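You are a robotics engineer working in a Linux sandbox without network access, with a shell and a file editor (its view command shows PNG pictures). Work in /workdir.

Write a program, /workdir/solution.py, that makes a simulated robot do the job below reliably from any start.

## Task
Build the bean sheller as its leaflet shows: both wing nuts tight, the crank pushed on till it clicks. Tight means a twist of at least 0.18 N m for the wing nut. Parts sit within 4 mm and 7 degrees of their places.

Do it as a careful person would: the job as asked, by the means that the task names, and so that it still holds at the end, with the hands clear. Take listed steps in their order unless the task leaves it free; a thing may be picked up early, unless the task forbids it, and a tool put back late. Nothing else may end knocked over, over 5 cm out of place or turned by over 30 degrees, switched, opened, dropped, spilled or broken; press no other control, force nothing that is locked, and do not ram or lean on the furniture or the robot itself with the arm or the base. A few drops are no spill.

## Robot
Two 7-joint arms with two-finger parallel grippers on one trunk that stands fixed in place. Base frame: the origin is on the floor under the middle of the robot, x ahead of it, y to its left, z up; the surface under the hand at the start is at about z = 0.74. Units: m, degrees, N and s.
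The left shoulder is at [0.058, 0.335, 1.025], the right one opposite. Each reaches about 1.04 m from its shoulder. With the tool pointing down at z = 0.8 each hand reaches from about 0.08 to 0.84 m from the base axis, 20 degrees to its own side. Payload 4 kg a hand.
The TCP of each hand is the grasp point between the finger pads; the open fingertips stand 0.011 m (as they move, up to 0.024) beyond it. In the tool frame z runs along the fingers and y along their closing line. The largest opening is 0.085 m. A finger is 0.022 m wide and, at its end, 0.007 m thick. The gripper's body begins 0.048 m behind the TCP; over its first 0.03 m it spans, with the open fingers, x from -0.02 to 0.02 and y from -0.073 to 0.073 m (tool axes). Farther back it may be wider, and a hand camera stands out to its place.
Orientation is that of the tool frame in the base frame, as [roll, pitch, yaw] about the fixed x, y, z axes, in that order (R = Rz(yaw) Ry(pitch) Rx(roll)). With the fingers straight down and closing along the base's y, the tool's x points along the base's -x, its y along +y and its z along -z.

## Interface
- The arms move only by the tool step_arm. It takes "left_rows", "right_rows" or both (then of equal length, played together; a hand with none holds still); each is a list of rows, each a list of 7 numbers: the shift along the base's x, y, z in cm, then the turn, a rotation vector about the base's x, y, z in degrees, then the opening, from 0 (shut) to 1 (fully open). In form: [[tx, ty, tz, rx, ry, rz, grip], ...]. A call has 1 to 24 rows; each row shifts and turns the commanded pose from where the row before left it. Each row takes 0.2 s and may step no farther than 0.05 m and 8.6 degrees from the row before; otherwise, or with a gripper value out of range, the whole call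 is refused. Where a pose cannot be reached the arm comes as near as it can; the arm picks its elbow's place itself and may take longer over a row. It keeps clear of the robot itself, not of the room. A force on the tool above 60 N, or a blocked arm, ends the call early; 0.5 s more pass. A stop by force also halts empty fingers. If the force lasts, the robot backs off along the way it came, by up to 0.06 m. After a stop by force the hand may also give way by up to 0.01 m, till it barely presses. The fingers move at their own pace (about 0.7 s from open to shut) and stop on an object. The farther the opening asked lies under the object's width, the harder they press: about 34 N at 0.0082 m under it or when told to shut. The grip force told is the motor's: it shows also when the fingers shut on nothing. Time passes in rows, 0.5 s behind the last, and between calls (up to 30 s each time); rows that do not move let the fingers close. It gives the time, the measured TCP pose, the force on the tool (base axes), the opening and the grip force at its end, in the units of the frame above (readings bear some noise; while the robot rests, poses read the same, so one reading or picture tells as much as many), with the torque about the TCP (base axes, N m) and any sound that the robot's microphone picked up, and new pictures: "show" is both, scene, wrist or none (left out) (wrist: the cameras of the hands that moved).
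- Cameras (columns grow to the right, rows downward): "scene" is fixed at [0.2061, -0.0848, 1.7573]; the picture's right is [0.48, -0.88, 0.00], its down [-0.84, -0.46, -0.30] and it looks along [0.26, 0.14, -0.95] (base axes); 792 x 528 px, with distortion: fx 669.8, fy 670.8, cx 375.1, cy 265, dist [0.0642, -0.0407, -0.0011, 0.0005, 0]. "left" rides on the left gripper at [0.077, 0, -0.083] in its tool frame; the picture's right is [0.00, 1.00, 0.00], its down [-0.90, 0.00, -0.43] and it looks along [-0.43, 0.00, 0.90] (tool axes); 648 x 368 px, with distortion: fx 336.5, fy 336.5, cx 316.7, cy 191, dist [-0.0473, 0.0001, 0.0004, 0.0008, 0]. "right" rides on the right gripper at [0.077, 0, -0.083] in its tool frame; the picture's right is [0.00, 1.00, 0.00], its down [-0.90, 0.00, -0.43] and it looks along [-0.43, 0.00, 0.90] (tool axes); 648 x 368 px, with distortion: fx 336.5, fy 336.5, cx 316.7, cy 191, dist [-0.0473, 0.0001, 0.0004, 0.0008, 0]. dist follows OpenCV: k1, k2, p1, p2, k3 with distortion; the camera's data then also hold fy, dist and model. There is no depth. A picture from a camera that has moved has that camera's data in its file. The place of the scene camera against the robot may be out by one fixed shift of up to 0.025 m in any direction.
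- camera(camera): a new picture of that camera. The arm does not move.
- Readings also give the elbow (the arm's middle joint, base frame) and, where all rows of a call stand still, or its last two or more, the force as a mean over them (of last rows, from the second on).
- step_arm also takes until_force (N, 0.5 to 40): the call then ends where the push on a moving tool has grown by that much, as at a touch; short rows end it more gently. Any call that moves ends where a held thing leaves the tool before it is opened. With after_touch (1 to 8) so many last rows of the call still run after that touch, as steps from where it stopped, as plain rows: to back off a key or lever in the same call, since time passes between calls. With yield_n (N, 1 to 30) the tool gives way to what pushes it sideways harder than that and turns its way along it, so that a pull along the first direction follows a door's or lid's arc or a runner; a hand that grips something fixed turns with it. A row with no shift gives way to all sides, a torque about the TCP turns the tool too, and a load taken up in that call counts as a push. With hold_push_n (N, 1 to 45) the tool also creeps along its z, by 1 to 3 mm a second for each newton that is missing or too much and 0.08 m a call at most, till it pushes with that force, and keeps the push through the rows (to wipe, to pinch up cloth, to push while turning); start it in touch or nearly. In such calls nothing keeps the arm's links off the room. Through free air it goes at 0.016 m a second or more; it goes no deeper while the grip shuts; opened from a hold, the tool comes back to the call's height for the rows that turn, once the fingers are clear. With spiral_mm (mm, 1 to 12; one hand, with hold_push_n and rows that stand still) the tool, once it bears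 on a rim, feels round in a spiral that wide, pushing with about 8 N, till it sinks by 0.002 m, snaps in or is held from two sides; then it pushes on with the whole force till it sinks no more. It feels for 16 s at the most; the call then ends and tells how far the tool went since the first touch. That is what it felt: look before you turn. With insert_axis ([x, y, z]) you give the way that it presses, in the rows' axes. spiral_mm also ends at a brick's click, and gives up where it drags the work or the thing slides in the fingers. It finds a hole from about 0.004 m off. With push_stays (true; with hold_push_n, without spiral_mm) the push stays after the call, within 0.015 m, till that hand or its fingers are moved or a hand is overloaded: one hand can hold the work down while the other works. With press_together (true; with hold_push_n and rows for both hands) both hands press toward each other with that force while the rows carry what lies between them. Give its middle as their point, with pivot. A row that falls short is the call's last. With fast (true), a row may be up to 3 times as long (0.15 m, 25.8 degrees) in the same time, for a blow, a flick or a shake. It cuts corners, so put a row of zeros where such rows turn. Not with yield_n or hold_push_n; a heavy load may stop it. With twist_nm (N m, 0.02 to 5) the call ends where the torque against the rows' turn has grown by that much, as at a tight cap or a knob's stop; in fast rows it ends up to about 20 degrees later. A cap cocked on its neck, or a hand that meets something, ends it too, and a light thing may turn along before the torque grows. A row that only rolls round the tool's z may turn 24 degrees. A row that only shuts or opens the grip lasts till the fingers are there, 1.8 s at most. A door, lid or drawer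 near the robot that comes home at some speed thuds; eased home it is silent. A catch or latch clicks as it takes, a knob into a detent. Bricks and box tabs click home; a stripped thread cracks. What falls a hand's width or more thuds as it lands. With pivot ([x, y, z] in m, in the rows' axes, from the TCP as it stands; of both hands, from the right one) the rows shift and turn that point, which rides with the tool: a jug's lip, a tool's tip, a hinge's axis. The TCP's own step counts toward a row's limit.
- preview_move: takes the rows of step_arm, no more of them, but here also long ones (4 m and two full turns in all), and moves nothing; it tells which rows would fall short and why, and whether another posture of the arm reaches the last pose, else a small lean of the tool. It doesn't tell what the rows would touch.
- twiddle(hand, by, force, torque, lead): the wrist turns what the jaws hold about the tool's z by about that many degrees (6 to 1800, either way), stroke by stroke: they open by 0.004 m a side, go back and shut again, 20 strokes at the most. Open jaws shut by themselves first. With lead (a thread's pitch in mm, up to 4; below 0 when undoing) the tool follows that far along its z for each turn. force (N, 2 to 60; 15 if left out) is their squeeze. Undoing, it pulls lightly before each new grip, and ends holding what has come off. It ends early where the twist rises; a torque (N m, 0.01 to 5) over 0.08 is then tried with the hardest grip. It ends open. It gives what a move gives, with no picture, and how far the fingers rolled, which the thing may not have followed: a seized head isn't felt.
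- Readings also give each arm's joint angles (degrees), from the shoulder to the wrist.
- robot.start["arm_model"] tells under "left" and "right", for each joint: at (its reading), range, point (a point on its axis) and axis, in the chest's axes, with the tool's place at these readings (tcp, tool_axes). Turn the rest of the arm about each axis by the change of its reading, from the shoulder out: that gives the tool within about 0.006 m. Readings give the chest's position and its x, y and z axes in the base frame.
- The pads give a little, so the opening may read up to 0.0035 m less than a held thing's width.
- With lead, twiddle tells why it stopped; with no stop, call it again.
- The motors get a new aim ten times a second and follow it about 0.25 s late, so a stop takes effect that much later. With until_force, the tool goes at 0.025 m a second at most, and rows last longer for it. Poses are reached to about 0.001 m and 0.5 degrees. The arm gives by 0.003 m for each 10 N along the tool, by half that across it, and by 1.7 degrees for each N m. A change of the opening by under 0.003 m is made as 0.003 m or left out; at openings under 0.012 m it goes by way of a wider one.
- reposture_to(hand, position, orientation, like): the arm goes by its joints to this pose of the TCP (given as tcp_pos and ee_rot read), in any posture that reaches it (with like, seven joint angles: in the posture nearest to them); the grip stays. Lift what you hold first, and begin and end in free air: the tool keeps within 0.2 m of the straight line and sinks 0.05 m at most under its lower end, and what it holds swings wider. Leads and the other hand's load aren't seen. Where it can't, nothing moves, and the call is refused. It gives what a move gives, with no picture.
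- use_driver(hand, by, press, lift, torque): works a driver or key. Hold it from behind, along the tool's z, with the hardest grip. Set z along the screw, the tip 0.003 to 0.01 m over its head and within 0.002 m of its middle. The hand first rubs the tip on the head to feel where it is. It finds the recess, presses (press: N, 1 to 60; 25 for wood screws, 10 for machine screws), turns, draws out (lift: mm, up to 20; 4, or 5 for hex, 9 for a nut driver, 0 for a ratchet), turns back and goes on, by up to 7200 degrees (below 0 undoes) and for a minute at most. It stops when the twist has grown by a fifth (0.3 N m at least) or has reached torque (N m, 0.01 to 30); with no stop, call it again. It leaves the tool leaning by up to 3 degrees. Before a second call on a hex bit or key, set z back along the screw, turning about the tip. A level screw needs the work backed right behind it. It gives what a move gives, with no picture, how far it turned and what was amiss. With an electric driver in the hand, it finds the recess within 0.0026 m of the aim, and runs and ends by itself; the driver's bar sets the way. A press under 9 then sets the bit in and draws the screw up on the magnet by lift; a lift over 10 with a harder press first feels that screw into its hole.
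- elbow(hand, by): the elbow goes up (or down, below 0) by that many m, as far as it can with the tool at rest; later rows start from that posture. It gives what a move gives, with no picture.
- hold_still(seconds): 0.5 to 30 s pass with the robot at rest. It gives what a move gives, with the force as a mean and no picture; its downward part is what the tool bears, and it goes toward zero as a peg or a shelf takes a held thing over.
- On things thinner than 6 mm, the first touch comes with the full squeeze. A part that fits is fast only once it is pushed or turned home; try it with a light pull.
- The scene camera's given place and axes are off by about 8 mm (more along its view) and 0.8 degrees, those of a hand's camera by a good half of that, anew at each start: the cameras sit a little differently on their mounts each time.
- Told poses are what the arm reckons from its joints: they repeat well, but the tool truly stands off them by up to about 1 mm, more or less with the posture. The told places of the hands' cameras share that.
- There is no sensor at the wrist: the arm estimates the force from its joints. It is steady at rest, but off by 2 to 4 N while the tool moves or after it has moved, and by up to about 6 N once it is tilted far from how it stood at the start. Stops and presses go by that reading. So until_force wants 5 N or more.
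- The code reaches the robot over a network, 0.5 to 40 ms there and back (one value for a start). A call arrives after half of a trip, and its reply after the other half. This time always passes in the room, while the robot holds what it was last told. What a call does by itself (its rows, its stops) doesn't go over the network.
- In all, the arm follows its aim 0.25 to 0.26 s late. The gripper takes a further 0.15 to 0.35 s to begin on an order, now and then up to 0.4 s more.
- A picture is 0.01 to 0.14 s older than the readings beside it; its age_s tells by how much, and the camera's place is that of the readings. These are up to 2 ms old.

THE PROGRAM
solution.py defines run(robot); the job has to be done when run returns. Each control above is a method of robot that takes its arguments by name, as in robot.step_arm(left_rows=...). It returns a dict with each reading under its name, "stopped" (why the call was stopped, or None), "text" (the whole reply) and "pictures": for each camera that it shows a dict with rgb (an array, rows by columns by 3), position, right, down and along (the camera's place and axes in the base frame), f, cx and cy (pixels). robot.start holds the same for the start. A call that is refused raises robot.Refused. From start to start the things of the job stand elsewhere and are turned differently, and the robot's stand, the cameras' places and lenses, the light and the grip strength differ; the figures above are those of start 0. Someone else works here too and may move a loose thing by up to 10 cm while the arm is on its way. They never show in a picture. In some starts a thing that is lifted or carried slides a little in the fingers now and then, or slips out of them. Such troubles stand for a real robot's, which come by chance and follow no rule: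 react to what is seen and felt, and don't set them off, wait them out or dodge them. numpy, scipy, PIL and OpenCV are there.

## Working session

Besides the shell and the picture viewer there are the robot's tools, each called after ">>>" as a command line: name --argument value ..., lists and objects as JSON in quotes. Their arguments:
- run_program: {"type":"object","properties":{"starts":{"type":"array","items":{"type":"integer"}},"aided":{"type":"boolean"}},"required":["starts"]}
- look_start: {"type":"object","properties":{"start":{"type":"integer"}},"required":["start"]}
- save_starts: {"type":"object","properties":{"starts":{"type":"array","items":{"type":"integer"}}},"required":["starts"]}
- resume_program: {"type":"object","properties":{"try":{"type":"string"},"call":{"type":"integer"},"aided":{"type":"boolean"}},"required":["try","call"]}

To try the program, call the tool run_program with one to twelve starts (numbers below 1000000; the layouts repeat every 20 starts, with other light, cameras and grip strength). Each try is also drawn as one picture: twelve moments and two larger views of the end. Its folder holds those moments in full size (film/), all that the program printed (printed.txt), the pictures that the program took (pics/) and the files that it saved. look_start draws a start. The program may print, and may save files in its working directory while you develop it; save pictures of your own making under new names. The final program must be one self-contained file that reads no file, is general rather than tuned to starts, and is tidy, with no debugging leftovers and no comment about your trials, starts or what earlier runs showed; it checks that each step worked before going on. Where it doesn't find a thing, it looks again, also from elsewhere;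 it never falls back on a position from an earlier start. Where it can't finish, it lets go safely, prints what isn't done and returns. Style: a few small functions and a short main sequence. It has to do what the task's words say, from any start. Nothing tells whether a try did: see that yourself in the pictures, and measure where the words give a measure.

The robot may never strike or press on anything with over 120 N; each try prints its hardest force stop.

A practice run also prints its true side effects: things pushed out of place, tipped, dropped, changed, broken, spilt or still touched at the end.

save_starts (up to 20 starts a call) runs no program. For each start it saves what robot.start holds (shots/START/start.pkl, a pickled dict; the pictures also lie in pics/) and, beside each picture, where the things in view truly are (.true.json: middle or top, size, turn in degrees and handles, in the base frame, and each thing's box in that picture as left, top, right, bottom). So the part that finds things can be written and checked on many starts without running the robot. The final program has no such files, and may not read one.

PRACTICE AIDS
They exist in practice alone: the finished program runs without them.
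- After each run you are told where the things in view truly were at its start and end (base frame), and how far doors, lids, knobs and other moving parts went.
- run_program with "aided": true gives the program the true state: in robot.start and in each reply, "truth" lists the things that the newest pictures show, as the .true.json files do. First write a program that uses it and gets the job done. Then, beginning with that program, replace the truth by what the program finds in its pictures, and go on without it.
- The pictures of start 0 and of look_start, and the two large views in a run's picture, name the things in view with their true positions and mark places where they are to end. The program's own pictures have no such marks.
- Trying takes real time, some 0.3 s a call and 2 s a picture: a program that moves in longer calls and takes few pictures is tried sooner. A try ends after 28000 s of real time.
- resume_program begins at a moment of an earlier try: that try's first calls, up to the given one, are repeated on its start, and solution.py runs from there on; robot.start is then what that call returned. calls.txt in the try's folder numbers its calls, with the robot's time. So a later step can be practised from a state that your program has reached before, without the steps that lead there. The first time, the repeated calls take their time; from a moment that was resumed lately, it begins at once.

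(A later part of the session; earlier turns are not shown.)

```bash
cd /workdir/dev; cat src/60_bench.py src/70_plan.py src/80_steps.py; cat dry.py
```

```text
# ---------------------------------------------------------------- keeping track of the bench

BASE_VIEWS = [((10, 10, 40), 290, -20, 20), ((10, 10, 40), 290, -75, -12), ((10, 10, 40), 290, 35, -12)]
SIDE_VIEWS = [((-110, 290, 0), 330, 0, 15), ((110, 300, 0), 330, 0, 5), ((-150, 60, 0), 330, -30, 10),
              ((0, 300, 0), 330, 50, -5), ((110, 280, 0), 300, -40, -5)]
SEEN = 0.11


class Part:
    """A part, its pose, and the seat that it has been put in, if any."""

    def __init__(self, kind, T):
        self.kind, self.T, self.seat = kind, T, None

    @property
    def centre(self):
        return apply(self.T, self.kind.shape.centre)


def levelled(kind, T):
    """T, with a round part rolled about its axis till its X axis is level, or square to the mat if it stands upright."""
    if kind.round_about is None:
        return T
    axis = T[:3, :3] @ kind.round_about
    level = unit(np.cross(axis, Z if abs(axis[2]) < 0.97 else Y))
    return pose(T[:3, 3], np.c_[level, np.cross(level, axis), axis] @ [X, np.cross(X, kind.round_about), kind.round_about])


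class Bench:
    """What is known of the things on the table."""

    def __init__(self, robot):
        self.robot, self.reading = robot, robot.start
        self.arms = [Arm(self, "left"), Arm(self, "right")]
        self.leaflet, self.parts = pose((135, 20, TABLE)), []

    def loose(self, kind=None):
        held = [arm.load for arm in self.arms]
        return [part for part in self.parts if not part.seat and part not in held and kind in (None, part.kind)]

    def missing(self):
        return list((Counter(KIT) - Counter(part.kind for part in self.parts)).elements())

    def large(self):
        return [(ROOM, pose()), (BOARD, pose()), (EASEL, self.leaflet)]

    def things(self, but=None):
        skip = [but, *(arm.load for arm in self.arms)]
        return [(part.kind.shape, part.T) for part in self.parts if part not in skip]

    def solids(self, but=None):
        return [(BASE, pose()), *self.things(but), *self.large(), (STANDS, pose())]

    def halos(self):
        """The room that loose parts may take up if someone has moved them."""
        tops = [(part.centre[:2], apply(part.T, part.kind.shape.corners)[:, 2].max()) for part in self.loose()]
        return [(HALO, pose((*at, top))) for at, top in tops] + [(UNSEEN, pose())] * bool(self.missing())

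    def views(self, arm, spots):
        """The views of these spots on the arm's side that it can get."""
        views = []
        for (x, y, z), distance, yaw, lean in spots:
            with suppress(Snag):
                views.append(arm.look_at(np.array([x, y * arm.side, z]), distance, yaw * arm.side, lean))
        return views

    def find_base(self):
        """Moves both arms' idea of the bench roughly onto the largest green patch."""
        for spot in ((0, 0, 0), (-60, 120, 0), (-60, -120, 0)):
            view = self.arms[0].look_at(np.array(spot), 400, 0, 10)
            r, g, b = cv2.split(view.rgb.astype(float))
            green = cv2.morphologyEx(np.uint8((g > 1.25 * r) & (g > b)), cv2.MORPH_OPEN, np.ones((3, 3)))
            count, labels, stats, _ = cv2.connectedComponentsWithStats(green)
            if count > 1:
                points = view.on_level(np.argwhere(labels == 1 + stats[1:, 4].argmax())[:, ::-1], 0)
                low, high = np.percentile(points, (1, 99), axis=0)
                if np.all(high[:2] - low[:2] > 130):
                    for arm in self.arms:
                        arm.chain.frame = shifted(arm.chain.frame, (BASE.centre - (low + high) / 2) * (1, 1, 0))
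                    return
        raise Snag("the sheller's base is not in sight")

    def align(self, arm):
        """Ties the arm and its camera exactly to the base; gives the views that it took."""
        for spots in (BASE_VIEWS, [(point, distance - 40, yaw + 15, lean) for point, distance, yaw, lean in BASE_VIEWS]):
            arm.mount[:] = CAMERA
            if len(views := self.views(arm, spots)) > 1:
                T, share = calibrate(pose(), views)
                note("align", arm.name, T[:3, 3], share)  # dev
                if share > 0.3:
                    arm.chain.frame = inv(T) @ arm.chain.frame
                    for view in views:
                        view.tool = inv(T) @ view.tool
                    return views
        raise Snag(f"the {arm.name} camera cannot make out the base")

    def survey(self):
        """Finds the base, the leaflet and the parts."""
        for arm in self.arms:
            arm.grip(WIDEST)
        self.find_base()
        views = [view for arm in self.arms for view in self.align(arm) + self.views(arm, SIDE_VIEWS)]
        leaflet, share = find_leaflet(views)
        note("leaflet", leaflet[:3, 3], share)  # dev
        self.leaflet = leaflet if share > 0.3 else self.leaflet
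        self.search(views)

    def search(self, views, on_base=False):
        """Looks for the missing parts in the views."""
        for kind in self.missing():
            search = Search(kind, views, [(EASEL, self.leaflet), *self.things(), *[(BASE, pose())] * (not on_base)])
            results = []
            for seed in itertools.islice(search.seeds((30, 0), (280, 540)), 8):
                results.append(search.place(seed))
                if np.all(results[-1][2] > (0.17, 0.2)):
                    break
            if results := [result for result in results if result[2][0] > SEEN]:
                self.parts.append(Part(kind, levelled(kind, max(results, key=lambda result: result[0])[1])))
                note("found", kind.name, show(self.parts[-1].T), max(results, key=lambda result: result[0])[2])  # dev

    def check(self, part, T, views, prior, others=None):
        """The part's pose near T as the views show it, and how well its edges agree; None for that if they do not show it."""
        search = Search(part.kind, views, self.solids(part)[:-4] if others is None else others)
        chosen = search.best_views(apply(T, part.kind.patch.centre))
        if not chosen:
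            return T, None
        _, T, (edges, _) = search.settle(T, chosen, prior)
        return T, edges

    def review(self, views):
        """Forgets the loose parts that the views no longer show in their places, and looks for all that are missing."""
        for part in self.loose():
            showing = [view for view in views if view.shows(part.kind.shape, part.T, self.things(part))]
            if showing and self.check(part, part.T, showing, FLAT)[1] < SEEN:
                note("gone", part.kind.name)  # dev
                self.parts.remove(part)
        self.search(views)

    def look_around(self, point):
        """Brings the loose parts up to date near the point, and everywhere if some are still missing then."""
        near = self.arms[int(point[1] < 0)]
        x, y = np.clip(point[0], -170, 150), abs(point[1])
        rounds = [[(near, [((x, y, 0), 300, yaw, lean) for yaw, lean in ((0, 10), (-50, -5), (50, -5))])],
                  [(arm, BASE_VIEWS + SIDE_VIEWS) for arm in (near, near.other)]]
        for looks in rounds:
            for arm in self.arms:
                arm.grip(WIDEST)
            views = [view for arm, spots in looks for view in self.views(arm, spots)]
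            self.review(views)
            self.search(views, on_base=True)
            if not self.missing():
                return


# ---------------------------------------------------------------- planning how to move a part

BITES = {(0, 14): 0, (0, 9): 0.7, (0, 5.5): 2, (0, 3): 4, (4.5, 4): 3.5, (-4.5, 4): 3.5, (5.5, 9): 3, (-5.5, 9): 3}
HOVER = 70
Site = namedtuple("Site", "cost part tool opening joints")
Move = namedtuple("Move", "cost arm part width start end seat")


class Seat:
    """A part's place in the sheller.

    way: where the part has to pass, measured from its place; it begins to engage at the last of these.
    mate: the earlier seat whose part guides it in.
    """

    def __init__(self, kind, point, way, mate=None, R=np.eye(3)):
        self.kind, self.T, self.mate, self.part = kind, pose(point, R), mate, None
        self.way = np.array(way, float).reshape(-1, 3)
        self.out = unit(self.way[-1])


@cache
def grasps(kind):
    """The cost, the width and the tool's pose in the part's frame, for each way to hold the part."""
    found = []
    for (point, axis, width, cost), sign, angle, (aside, bite) in itertools.product(kind.grips, BOTH, range(0, 360, 15), BITES):
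        y, z = sign * axis, turn(axis, angle) @ np.roll(axis, 1)
        found.append((cost + BITES[aside, bite], width, pose(point, np.c_[np.cross(y, z), y, z]) @ pose((aside, 0, bite - tip_reach(width)))))
    return found


def lean_cost(T, weight):
    lean, roll = np.degrees(np.arccos(np.clip(-T[2, 2], -1, 1))), np.degrees(np.arcsin(abs(T[2, 1])))
    return weight * ((lean / 15) ** 1.5 + roll / 10) if lean < 66 else np.inf


def hand_room(T, width, solids, own, way):
    """The cost of the hand's nearness to other things as it comes to T, shuts or opens and leaves; and the opening for that."""
    shut, options = 4, [(np.inf, width)]
    for by in way:
        shut = clearance(hand_at(shifted(T, by), width), solids, shut)
    for spare, cost in ((16, 0), (9, 1.5)) if shut > 0.9 else ():
        gap, opening = shut, min(width + spare, WIDEST)
        for by in (0, 12, 30, HOVER):
            gap = clearance(hand_at(backed(T, by), opening), [own, *solids], gap)
        options.append((cost + 4 - gap if gap > 0.9 else np.inf, opening))
        if gap == shut:
            break
    return min(options)


def best_site(arm, part, grasp, width, options, solids, way, bound):
    """The best of the options (cost, part's pose) for the hand to take up or set down the part, if it costs less than the bound."""
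    best = None
    for cost, P in sorted(options, key=lambda option: option[0]):
        if cost >= bound:
            break
        T = P @ grasp
        more, joints = arm.reach([backed(T, HOVER), T, shifted(T, way[-1])])
        if (cost := cost + more) < bound:
            more, opening = hand_room(T, width, solids, (part.kind.shape, P), way)
            if cost + more < bound:
                best, bound = Site(cost + more, P, T, opening, joints), cost + more - 0.3
    return best


def best_move(bench, parts, goals, seat=None, bound=40):
    """The best way to bring one of the parts to one of the goals (cost, pose), or None."""
    kind, best, candidates = parts[0].kind, None, []
    lift, weight = np.outer((0, 15, 40), Z), 0.5 if seat is None else 30 if kind is NUT else 1
    way = lift if seat is None else np.r_[lift[:2], seat.way[::-1]]
    for part, (cost, width, grasp) in itertools.product(parts, grasps(kind)):
        starts = [(lean_cost(part.T @ A @ grasp, 0.5), part.T @ A) for A in kind.alike]
        if np.isfinite(least := min(c for c, _ in starts)):
            ends = [(c + lean_cost(G @ grasp, weight), G) for c, G in goals]
            candidates.append((cost + least + min(c for c, _ in ends), cost, part, width, grasp, starts, ends))
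    for (least, cost, part, width, grasp, starts, ends), arm in itertools.product(sorted(candidates, key=lambda c: c[0]), bench.arms):
        if least >= bound:
            break
        solids = bench.solids(part)
        start = best_site(arm, part, grasp, width, starts, solids, lift, bound - cost - min(c for c, _ in ends))
        end = start and best_site(arm, part, grasp, width, ends, solids, way, bound - cost - start.cost)
        if end:
            best = Move(cost + start.cost + end.cost, arm, part, width, start, end, seat)
            bound = best.cost - 0.3
    return best


def seat_goals(seat):
    """The poses at which a part may be let go into the seat, with their costs."""
    turns = half_turns((Y, (0, 0, 0))) if seat.kind is CRANK else seat.kind.alike
    return [(0.08 * height, shifted(seat.T @ A, Z * height)) for height in range(seat.kind.fall, -1, -3) for A in turns]


def spot_goals(bench, part, ups):
    """Poses on free spots of the mat, with one of these directions of the part up."""
    spots, others = grid(np.arange(-160, 81, 30), np.arange(-330, 331, 30), [MAT + 4]), [(BASE, pose()), (STANDS, pose()), *bench.things(part)]
    gaps = np.min([shape.distance(apply(inv(T), spots * (1, 1, 0) + Z * z)) for shape, T in others for z in (MAT + 4, 15, 50)], axis=0)
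    room = gaps - np.linalg.norm((part.kind.shape.high - part.kind.shape.low)[:2]) / 2
    costs, goals = np.where(room > 12, np.maximum(0, 55 - room) / 12 + np.abs(spots[:, 1]) / 150, np.inf), []
    while len(goals) < 32 * len(ups) and np.isfinite(cost := costs.min()):
        spot = spots[costs.argmin()]
        goals += [(cost, resting(part.kind, turn(Z, yaw) @ upright(up), spot, MAT)) for up in ups for yaw in range(0, 360, 45)]
        costs[np.linalg.norm(spots - spot, axis=1) < 80] = np.inf
    return goals


def next_move(bench, seat):
    """The move that takes a part to the seat, or else one that sets it down so that it is easier to take."""
    parts = bench.loose(seat.kind)
    if move := best_move(bench, parts, seat_goals(seat), seat, 22):
        return move
    for ups in ([Z], [up for up in seat.kind.rests if abs(up[2]) < 0.1]):
        moves = [move for part in parts if ups and (move := best_move(bench, [part], spot_goals(bench, part, ups)))]
        if moves:
            return min(moves, key=lambda move: move.cost)
    raise Snag(f"there is no way to take the {seat.kind.name}")


def seats():
    """The seats in the leaflet's order."""
    sides = (62, -62)
    frames = [Seat(FRAME, (0, y, 0), Z * STUD_TOP) for y in sides]
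    brass, white, black = ([Seat(kind, frame.T[:3, 3] + Z * z, Z * (118 - z), frame) for frame in frames]
                           for kind, z in ((BRASS, 40), (WHITE, 56), (BLACK, 87)))
    lower, upper = (Seat(kind, Z * z, [Z * (125 - z), Z * 7]) for kind, z in ((BLACK_ROLLER, 56), (WHITE_ROLLER, 87)))
    return [*frames, *brass, lower, *white, upper, *black,
            *(Seat(BUFFER, below.T[:3, 3] + Z * 13, [Z * 20, Z * 11], below) for below in black),
            Seat(PAN, (64.4, 0, 0), Z * 6), Seat(CHUTE, (-51.9, 0, 0), Z * 17.5), Seat(PLATE, Z * 118, Z * 21.5),
            *(Seat(NUT, (*at, 126), Z * 13.5) for at in STUDS),
            Seat(GUARD, (0, 103.9, 0), [(0, 40, 19), Z * 19, Z * 11.5]),
            Seat(CRANK, (0, -86, 87), -Y * 14, upper)]


# ---------------------------------------------------------------- handling parts

IN_HAND = spread((2, 0.6, 0.7), (1, 4, 1))
ON_BASE = spread((1, 1, 0.7), 0.2)
SEATED = spread((0.7, 0.7, 0.1), (0.2, 0.2, 1))


def look_at_load(arm):
    """A view in which the hold on the load has been measured afresh."""
    view = arm.look()
    tool, view.tool = view.tool, pose()
    hold, share = fit(arm.load.kind.shape, arm.hold, [view], prior=IN_HAND, pivot=apply(inv(arm.hold), Z * 12))
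    note("in hand", show(pose(Z * -12) @ hold @ inv(arm.hold) @ pose(Z * 12)), share, arm.width)  # dev
    arm.hold, view.tool = hold, tool
    return view


def take(bench, move):
    """Picks the part up and lifts it."""
    arm, part, grasp = move.arm, move.part, inv(move.start.part) @ move.start.tool
    arm.grip(move.start.opening)
    arm.travel(backed(move.start.tool, HOVER), move.start.joints)
    T, edges = bench.check(part, move.start.part, [arm.look()], FLAT)
    note("before grasp", show(T) - show(move.start.part), edges)  # dev
    if edges is None or edges < SEEN:
        raise Snag(f"the {part.kind.name} is not where it was")
    part.T = T
    arm.move(backed(T @ grasp, 35))
    arm.move(T @ grasp, 3, until_force=7)
    arm.settle(T @ grasp)
    arm.grip(move.width - 9)
    note("gripped", arm.width, arm.read("grip_force"), arm.force, show(inv(T @ grasp) @ arm.tool))  # dev
    if abs(arm.width - move.width + 1) > 4:
        raise Snag(f"the {part.kind.name} is not between the fingers")
    arm.load, arm.hold = part, inv(grasp)
    arm.move(shifted(arm.tool, Z * 25), 5)
    look_at_load(arm)


def seat_as_seen(bench, arm, seat):
    """The correction that takes the seat's drawn place to where this arm finds it now."""
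    view = look_at_load(arm)
    load = [(arm.load.kind.shape, view.tool @ arm.hold)]
    fix, share = fit(BASE, pose(), [view], bench.things() + load, prior=ON_BASE, pivot=seat.T[:3, 3])
    note("base seen", show(inv(seat.T) @ fix @ seat.T), share)  # dev
    if seat.mate:
        mate = seat.mate.part
        T, share = fit(mate.kind.shape, fix @ mate.T, [view], [(BASE, fix), *bench.things(mate), *load], (4, 3, 3, 2, 2, 2), SEATED)
        note("mate seen", show(inv(mate.T) @ inv(fix) @ T), share)  # dev
        fix = T @ inv(mate.T)
    return fix


def sink(arm, seat, goal):
    """Eases the load toward its goal till it is there or bears on something; tells how far it is short."""
    target = goal @ inv(arm.hold)
    stopped = arm.step(shifted(target, -seat.out * (0 if seat.kind.fall else 1.5)), 2, until_force=6)
    note("sink", stopped, show(inv(goal) @ arm.tool @ arm.hold), arm.force)  # dev
    return (arm.tool[:3, 3] - target[:3, 3]) @ seat.out


def bring(bench, move):
    """Carries the load to the mouth of its seat and gives its goal there."""
    arm, seat = move.arm, move.seat
    way = seat.way - Z * (move.end.part[2, 3] - seat.T[2, 3])
    hover = shifted(move.end.part, way[0] + seat.out * 20) @ inv(arm.hold)
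    arm.travel(hover, arm.reach([hover, move.end.part @ inv(arm.hold)])[1])
    goal = seat_as_seen(bench, arm, seat) @ move.end.part
    for by in [*way[:-1], way[-1] + seat.out * 8]:
        arm.move(shifted(goal, by) @ inv(arm.hold), 4, until_force=8)
    arm.move(shifted(goal, way[-1] + seat.out * 3) @ inv(arm.hold))
    arm.settle(shifted(goal, way[-1] + seat.out * 3) @ inv(arm.hold))
    return goal


def insert(arm, seat, goal):
    for _ in range(4):
        if sink(arm, seat, goal) < 1.5:
            return
        arm.look()  # dev
        arm.play([np.zeros(6)] * 2, hold_push_n=8, spiral_mm=4, insert_axis=(arm.chain.frame[:3, :3].T @ -seat.out).tolist())
        note("spiral", arm.bench.reading["text"].split("\n")[0], show(inv(goal) @ arm.tool @ arm.hold))  # dev
        now = arm.tool @ arm.hold
        goal = shifted(now, seat.out * ((goal[:3, 3] - now[:3, 3]) @ seat.out))
    raise Snag(f"the {seat.kind.name} does not go in")


def let_go(arm, opening):
    part, part.T = arm.load, arm.tool @ arm.hold
    arm.grip(opening)
    arm.load = None
    arm.move(backed(arm.tool, 25), 5)
    arm.move(backed(arm.tool, HOVER - 25))
    return part


def set_down(bench, move):
    arm = move.arm
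    hover = shifted(move.end.part, Z * 30) @ inv(arm.hold)
    arm.travel(hover, arm.reach([hover, move.end.tool])[1])
    look_at_load(arm)
    arm.move(shifted(move.end.part, Z * 6) @ inv(arm.hold))
    stopped = arm.step(shifted(move.end.part, -Z) @ inv(arm.hold), 1, until_force=5)
    note("set down", stopped, show(inv(move.end.part) @ arm.tool @ arm.hold), arm.force)  # dev
    part = let_go(arm, move.end.opening)
    part.T, edges = bench.check(part, move.end.part, [arm.look()], FLAT)
    note("lies", show(part.T) - show(move.end.part), edges)  # dev


def fit_in(bench, seat):
    while True:
        move = next_move(bench, seat)
        note("move", seat.kind.name, move.arm.name, round(move.cost, 1), show(move.start.tool), show(move.end.tool), bool(move.seat))  # dev
        take(bench, move)
        if move.seat:
            break
        set_down(bench, move)
    goal = bring(bench, move)
    insert(move.arm, seat, goal)
    part = let_go(move.arm, move.end.opening)
    part.T, part.seat, seat.part = seat.T, seat, part
    T, edges = bench.check(part, seat.T, [move.arm.look()], spread(1.5, 2))
    note("seated", show(inv(seat.T) @ T), edges)  # dev
from tools import *
import sys
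src('10','20','30','35','40','50','60','70',g=globals())
def note(*a): pass
def show(T): return np.r_[T[:3,3],np.degrees(rotvec(T[:3,:3]))].round(1)
class Fake:
    class Refused(Exception): pass
    def __init__(s,n):
        s.start=pickle.load(open(f'/workdir/shots/{n}/start.pkl','rb'));s.r=dict(s.start);s.c={};s.q={};s.t=0
        for a in ('left','right'):
            s.c[a]=Chain(s.start['arm_model'][a],s.start['chest position']);s.c[a].frame=pose();s.q[a]=np.array(s.start[a+'_joint angles']);s.up(a)
    def up(s,a):
        T=s.c[a].forward(s.q[a])[0];s.r=dict(s.r)
        s.r.update({a+'_tcp_pos':T[:3,3]/1000,a+'_ee_rot':Rotation.from_matrix(T[:3,:3]).as_euler('xyz',degrees=True),a+'_joint angles':s.q[a],'stopped':None});return s.r
    def step_arm(s,**k):
        a='left' if 'left_rows' in k else 'right';rows=np.array(k[a+'_rows']);T=s.c[a].forward(s.q[a])[0]
        for r in rows:
            T=twisted(T,np.r_[r[:3]*10,np.radians(r[3:6])]);s.q[a]=s.c[a].follow(s.q[a],T,1)
            if s.c[a].slack(s.q[a])<0: print('   LIMIT',a,s.q[a])
        s.t+=0.2*len(rows)+.5
        s.r[a+'_gripper_width']=max(rows[-1,6]*0.085,getattr(s,'w',0)/1000);return s.up(a)
    def reposture_to(s,hand,position,like,orientation):
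        q=s.c[hand].follow(np.array(like),pose(np.array(position)*1000,Rotation.from_euler('xyz',orientation,degrees=True).as_matrix()))
        s.t+=np.abs(q-s.q[hand]).max()/20+.5;s.q[hand]=q;return s.up(hand)
RUNS=sorted(glob.glob('/workdir/runs/00[789]_*'))
def one(i):
    run=RUNS[i];n=int(run.split('start')[1])%20;out=[];t00=time.time()
    R=Fake(n);b=Bench(R);b.reading=R.r
    cal=pickle.load(open('cal.pkl','rb'))
    for a in b.arms: a.chain.frame=inv(cal[run,a.name][0])
    b.leaflet=pickle.load(open('leaf.pkl','rb'))[run];K={k.name:k for k in KIT}
    b.parts=[Part(K[f[0]],levelled(K[f[0]],f[1])) for f in pickle.load(open(f'found_{run[-7:]}.pkl','rb'))]
    for a in b.arms: a.park()
    tl=lambda T:int(round(np.degrees(np.arccos(np.clip(-T[2,2],-1,1)))))
    for seat in seats():
        for k in range(4):
            t0=time.time()
            try: m=next_move(b,seat)
            except Snag as e:
                out.append(f'  FAIL {e}');p=b.loose(seat.kind)[0];p.T,p.seat=seat.T,seat;break
            a=m.arm;err=''
            try:
                a.grip(m.start.opening);a.travel(backed(m.start.tool,HOVER),m.start.joints);a.move(m.start.tool)
                R.w=m.width;a.grip(0);a.load,a.hold=m.part,inv(m.start.tool)@m.start.part;a.move(shifted(a.tool,Z*25))
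                G=seat.T@inv(seat.T)@m.end.tool
                top=shifted(m.end.tool,(seat.way[0]+seat.out*20-Z*(m.end.part[2,3]-seat.T[2,3])) if m.seat else Z*30)
                a.travel(top,a.reach([top,m.end.tool])[1]);a.move(m.end.tool)
            except Snag as e: err='SNAG '+str(e)
            a.load=None;R.w=0;m.part.T,m.part.seat=m.end.part,m.seat
            if m.seat: m.part.T=shifted(m.end.part,Z*(seat.T[2,3]-m.end.part[2,3]))
            a.grip(m.end.opening)
            if not err: a.move(backed(a.tool,HOVER))
            H=inv(m.start.part)@m.start.tool
            out.append(f"  {seat.kind.name:14s}{a.name[0]} cost {m.cost:4.1f} ({m.start.cost:.1f} {m.end.cost:.1f}) w {m.width} open {m.start.opening} {m.end.opening} lean {tl(m.start.tool)} {tl(m.end.tool)} tip {backed(H,-tip_reach(m.width))[:3,3].round()} "+(f"fall {m.end.part[2,3]-seat.T[2,3]:.0f}" if m.seat else f"spot {m.end.part[:2,3].round()}")+f" {time.time()-t0:.1f}s {err}")
            if m.seat: break
    return '\n'.join([f'{run[-7:]} sim {R.t:.0f} cpu {time.time()-t00:.0f}']+out)
if __name__=='__main__':
    from multiprocessing import Pool
    cv2.setNumThreads(1)
    with Pool(2) as p:
        for t in p.imap(one,[int(a) for a in sys.argv[1:]]): print(t,flush=True)
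```

```bash
cd /workdir/dev; cat data.py fd.py f1.py f2.py rep.py shots.py; export OMP_NUM_THREADS=1; (python3 -c "import pickle;pickle.dump({},open('cal.pkl','wb'))"; python3 f1.py; python3 f2.py $(seq 0 19); python3 rep.py) > regen.txt 2>&1 &
```

```text
from tools import *
src('10','20','30','35',g=globals())
def load(run,told_=False):
    V,c,truth=pickle.load(open(run+'/data.pkl','rb'))
    out={}
    for arm in V:
        m=CAMERA.copy();fs=sorted(glob.glob(f'{run}/pics/*_{arm}.png'))[1:]
        assert len(fs)==len(V[arm])
        out[arm]=[View(loadpic(f),tool if not told_ else told@inv(CAMERA),m,85) for f,(tool,told) in zip(fs,V[arm])]
    T={}
    for k,l in truth.items():
        for t in l: T[(t['name'],tuple(t['centre']))]=t
    fr=min((t for t in T.values() if t['name']=='side frame'),key=lambda t:t['centre'][1])
    true=np.array([round((fr['centre'][0]*1000-65-8)/50)*50+3,round((fr['centre'][1]*1000-192-38)/50)*50+40,766])
    return out,c+(0,0,2),list(T.values()),true
RUNS=sorted(glob.glob('/workdir/runs/00[789]_*'))
def bench(run):
    'views in the bench frame'
    V,c,T,true=load(run)
    res=pickle.load(open('/workdir/dev/cal.pkl','rb'))
    for arm in V:
        if (run,arm) not in res:
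            o=calibrate(pose(c),V[arm][:4] if arm=='left' else V[arm][:3])[0];res[run,arm]=(o,V[arm][0].mount.copy());pickle.dump(res,open('/workdir/dev/cal.pkl','wb'))
        o,m=res[run,arm];V[arm][0].mount[:]=m
        for v in V[arm]: v.tool=inv(o)@v.tool
    for t in T: t['p']=np.array(t['centre'])*1000-true
    return V,T
from data import *
from scipy.spatial import cKDTree
def fitdims(make,par,poses,viewsets,free=None,reaches=(4,4,3,3,2,2,2),priors=None,others=None,verbose=True):
    par=dict(par);names=list(free if free is not None else par);poses=list(poses);p0=dict(par);anch=list(poses)
    n=len(names);N=n+6*len(poses)
    for reach in reaches:
        S=make(**par);D=[make(**{**par,k:par[k]+0.01}) for k in names]
        H=np.zeros((N,N));g=np.zeros(N);sh=[]
        for i,k in enumerate(names): H[i,i]+=1/4;g[i]+=(p0[k]-par[k])/4
        def allrows(s,ref):
            out=[]
            for e,e0 in zip([e for p in s.pieces for e in p.edges()]+list(s.marks),[e for p in ref.pieces for e in p.edges()]+list(ref.marks)):
                c=max(1,round(np.linalg.norm(e0[1]-e0[0])/ref.spacing));t=(np.arange(c)[:,None]+.5)/c
                out.append(e[0]+(e[1]-e[0])*t)
            return np.concatenate(out)
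        A=allrows(S,S);dA=np.array([(allrows(d,S)-A)/0.01 for d in D]).reshape(n,len(A),3)
        tree=cKDTree(A)
        for j,(T,views) in enumerate(zip(poses,viewsets)):
            pr=spread(30,60) if priors is None else priors[j]
            s=slice(n+6*j,n+6*j+6);H[s,s]+=np.diag(pr);g[s]+=pr*offset(T,anch[j]);cols=np.r_[np.arange(n),np.arange(n+6*j,n+6*j+6)]
            for v in views:
                pts,gr,off,w=edge_terms(v,*v.edge_points(S,T,others[j] if others else ()),reach)
                if not len(pts): continue
                idx=tree.query(apply(inv(T),pts))[1]
                J=np.c_[np.einsum('knj,nj->nk',dA[:,idx]@T[:3,:3].T,gr),twist_rows(pts,gr,T[:3,3])]
                H[np.ix_(cols,cols)]+=J.T*w@J;g[cols]+=J.T@(w*off);sh+=list(w)
        x=np.linalg.solve(H,g)
        for i,k in enumerate(names): par[k]+=x[i]
        poses=[twisted(T,x[n+6*j:n+6*j+6]) for j,T in enumerate(poses)]
    if verbose: print('share %.2f'%np.mean(sh),{k:round(float(par[k]),2) for k in names})
    return par,poses
from data import *
def one(run):
    V,T=bench(run);views=V['left']+V['right'];t0=time.time()
    P2,share=find_leaflet(views)
    print(run[-7:],P2[:3,3],np.degrees(rotvec(P2[:3,:3])),round(share,2),round(time.time()-t0,1),flush=True);return P2
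if __name__=='__main__':
    from multiprocessing import Pool
    cv2.setNumThreads(1)
    for run in RUNS: bench(run)
    with Pool(2) as p: res=dict(zip(RUNS,p.map(one,RUNS)))
    pickle.dump(res,open('leaf.pkl','wb'))
from data import *
import sys
leaf=pickle.load(open('leaf.pkl','rb'))
def tilt(k,T):
    up=T[2,:3]; return np.degrees(np.arccos(np.clip(max(A[:3,:3]@up@Z for A in k.flips),-1,1)))
def one(run):
    V,T=bench(run);views=V['left']+V['right'];out=[];txt=[]
    fixed=[(EASEL,leaf[run])];known=[]
    for kind in KIT:
        t0=time.time()
        S=Search(kind,views,fixed+known+[(BASE,pose())])
        res=[]
        for seed in itertools.islice(S.seeds((30,0),(280,540)),8):
            r=S.place(seed);res.append((r,seed))
            if r[2][0]>0.17 and r[2][1]>0.2: break
        if not res: txt.append(f'{kind.name} NONE');continue
        (sc,P,q),seed=max(res,key=lambda r:r[0][0])
        known.append((kind.shape,P));c=apply(P,kind.shape.centre)
        ts=[t for t in T if t['name']==kind.name];t=min(ts,key=lambda t:np.linalg.norm(t['p']-c)) if ts else None
        e=np.linalg.norm(c-t['p']) if t else np.nan
        txt.append(f"{kind.name:14s} q {q} err {e:5.1f} tilt {tilt(kind,P):4.0f} true {t['tilt'] if t else -1:3.0f} t {time.time()-t0:4.1f} n {len(res)} "+' '.join(str(r[0][2]) for r in res if r[1] is not seed))
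        out.append((kind.name,P,q,e,tilt(kind,P),t['tilt'] if t else -1,S.best_views(c),[r[0][2] for r in res if r[1] is not seed],time.time()-t0))
    pickle.dump(out,open(f'found_{run[-7:]}.pkl','wb'))
    return '\n'.join([run]+txt)
if __name__=='__main__':
    from multiprocessing import Pool
    cv2.setNumThreads(1)
    with Pool(2) as p:
        for t in p.imap(one,[RUNS[int(a)] for a in sys.argv[1:]]): pass
import pickle,glob,numpy as np,collections,sys
np.set_printoptions(precision=2,suppress=True,linewidth=170)
K=collections.defaultdict(list);F=collections.defaultdict(list)
for f in sorted(glob.glob('found_*.pkl')):
    for name,P,q,e,ti,tt,ch,others,t in pickle.load(open(f,'rb')):
        bad=(e>3 and not(name=='wing nut' and e>25)) or (tt>=0 and 'roller' not in name and name!='wing nut' and abs(ti-tt)>8)
        if bad or q[0]<0.12: print(f[6:13],name,q,'err %.1f tilt %.0f true %.0f'%(e,ti,tt),P[:3,3])
        if not bad: K[name].append([*q,e,t])
        F[name]+=[o[0] for o in others]
for k,v in K.items():
    v=np.array(v);print('%-14s'%k,len(v),'min q',v[:,:2].min(0),'med',np.nanmedian(v[:,:3],0) if not np.isnan(v[:,2]).all() else np.median(v[:,:2],0),'t %.1f'%v[:,3].mean(),'others',np.sort(F[k])[::-1][:4])
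from tools import *
src('10','20','30','35',g=globals())
KN={k.name:k for k in KIT}
def show(T): return np.r_[T[:3,3],np.degrees(rotvec(T[:3,:3]))].round(2)
def shots(run):
    run=run if run[0]=='/' else '/workdir/runs/'+run
    S=[];f=open(run+'/shots.pkl','rb')
    while True:
        try: S.append(pickle.load(f))
        except EOFError: break
    fs=[p for p in sorted(glob.glob(run+'/pics/*t.png'),key=lambda p:int(os.path.basename(p).split('_')[0]))][-len(S):]
    for s,p in zip(S,fs): s['file']=p
    return {s['n']:s for s in S}
def view(s): return View(loadpic(s['file']),s['tool'],s['mount'],s['width'])
def draw(s,k=1.4,model=True,crop=None):
    v=view(s);im=cv2.resize(v.rgb,None,fx=k,fy=k,interpolation=cv2.INTER_CUBIC)
    items=[(BASE,pose())]+[(KN[n].shape,T) for n,T in s['parts']]+([(KN[s['load']].shape,s['tool']@s['hold'])] if s['load'] else [])
    if model:
        for it in items:
            for p in (v.project(v.edge_points(*it,[o for o in items if o is not it])[0])+.5)*k-.5: cv2.circle(im,(int(p[0]*8),int(p[1]*8)),6,(255,0,255),-1,cv2.LINE_AA,3)
    if crop: im=im[int(crop[1]*k):int(crop[3]*k),int(crop[0]*k):int(crop[2]*k)].copy()
    cv2.putText(im,str(s['n']),(5,20),0,.7,(255,255,0),2)
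    return im
if __name__=='__main__':
    import sys
    a=sys.argv[1:];model='m' in a;a=[x for x in a if x!='m'];ims=[]
    for x in a:
        if '_' in x: S=shots(x)
        else: ims.append(draw(S[max(n for n in S if n<=int(x))],1.2 if len(a)<7 else .8,model))
    sheet(ims,cols=2 if len(a)<7 else 3)
```

View /workdir/start0/pics/000_scene.png

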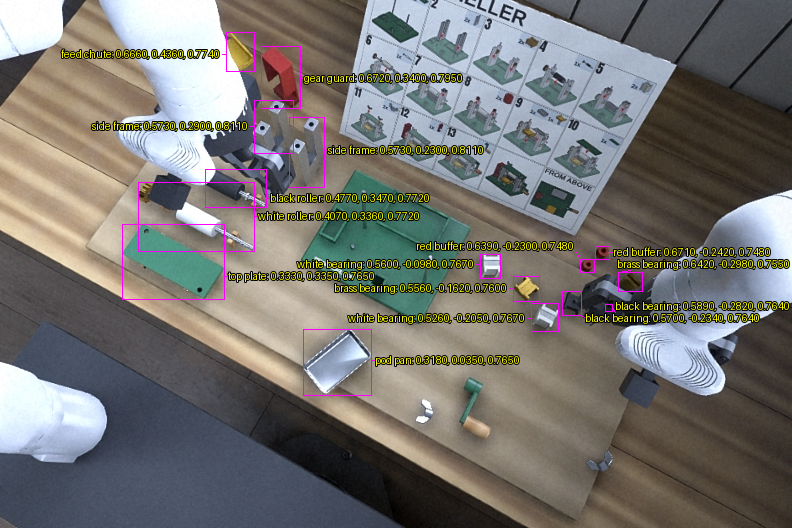

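```bash
cd /workdir; ls; ls pics runs; cat dev/tools.py
```

```text
dev
pics
runs
shots
solution.py
start0
pics:
a.png
b.png
c.png
leaf.png
leaf2.png
m0.png
m1.png

runs:
003_start0
004_start0
005_start0
006_start0
007_start6
008_start20
008_start21
008_start22
008_start23
008_start24
008_start25
008_start27
008_start28
008_start29
008_start30
009_start31
009_start32
009_start33
009_start34
009_start35
009_start36
009_start37
009_start38
009_start39
010_start20
010_start36
010_start37
010_start38
import json,glob,os,pickle,time
from PIL import Image
import numpy as np,cv2
np.set_printoptions(precision=2,suppress=True,linewidth=170)
def loadpic(png):
    c=json.load(open(png[:-4]+'.json')); c['rgb']=np.array(Image.open(png).convert('RGB')); return c
def overlay(view,items,size=400,pad=12,others=(),crop=None,draw=True):
    P=[view.project(view.edge_points(s,T,others)[0]) for s,T in items]
    A=np.concatenate(P)
    if len(A)==0: return np.zeros((size,size,3),np.uint8)
    c=(A.min(0)+A.max(0))/2;r=(A.max(0)-A.min(0)).max()/2+pad
    if crop is not None: c,r=np.array(crop[:2],float),crop[2]
    k=size/(2*r)
    M=np.array([[-k,0,size/2+k*c[0]],[0,-k,size/2+k*c[1]]])
    im=cv2.warpAffine(view.rgb,M,(size,size),flags=cv2.INTER_CUBIC)
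    im=(255*(im/255.)**0.8).astype(np.uint8)
    if draw:
      for p in A@M[:,:2].T+M[:,2]: cv2.circle(im,(int(round(p[0]*8)),int(round(p[1]*8))),7,(255,0,255),-1,cv2.LINE_AA,3)
    return im
def sheet(ims,out='/workdir/pics/a.png',cols=4):
    h=max(i.shape[0] for i in ims);w=max(i.shape[1] for i in ims)
    W=np.zeros((h*((len(ims)+cols-1)//cols),w*min(cols,len(ims)),3),np.uint8)
    for i,im in enumerate(ims): W[i//cols*h:i//cols*h+im.shape[0],i%cols*w:i%cols*w+im.shape[1]]=im
    Image.fromarray(W).save(out)
def src(*names,g=None):
    for n in names:
        for f in sorted(glob.glob(f'/workdir/dev/src/{n}*.py')): exec(compile(open(f).read(),f,'exec'),g)
```

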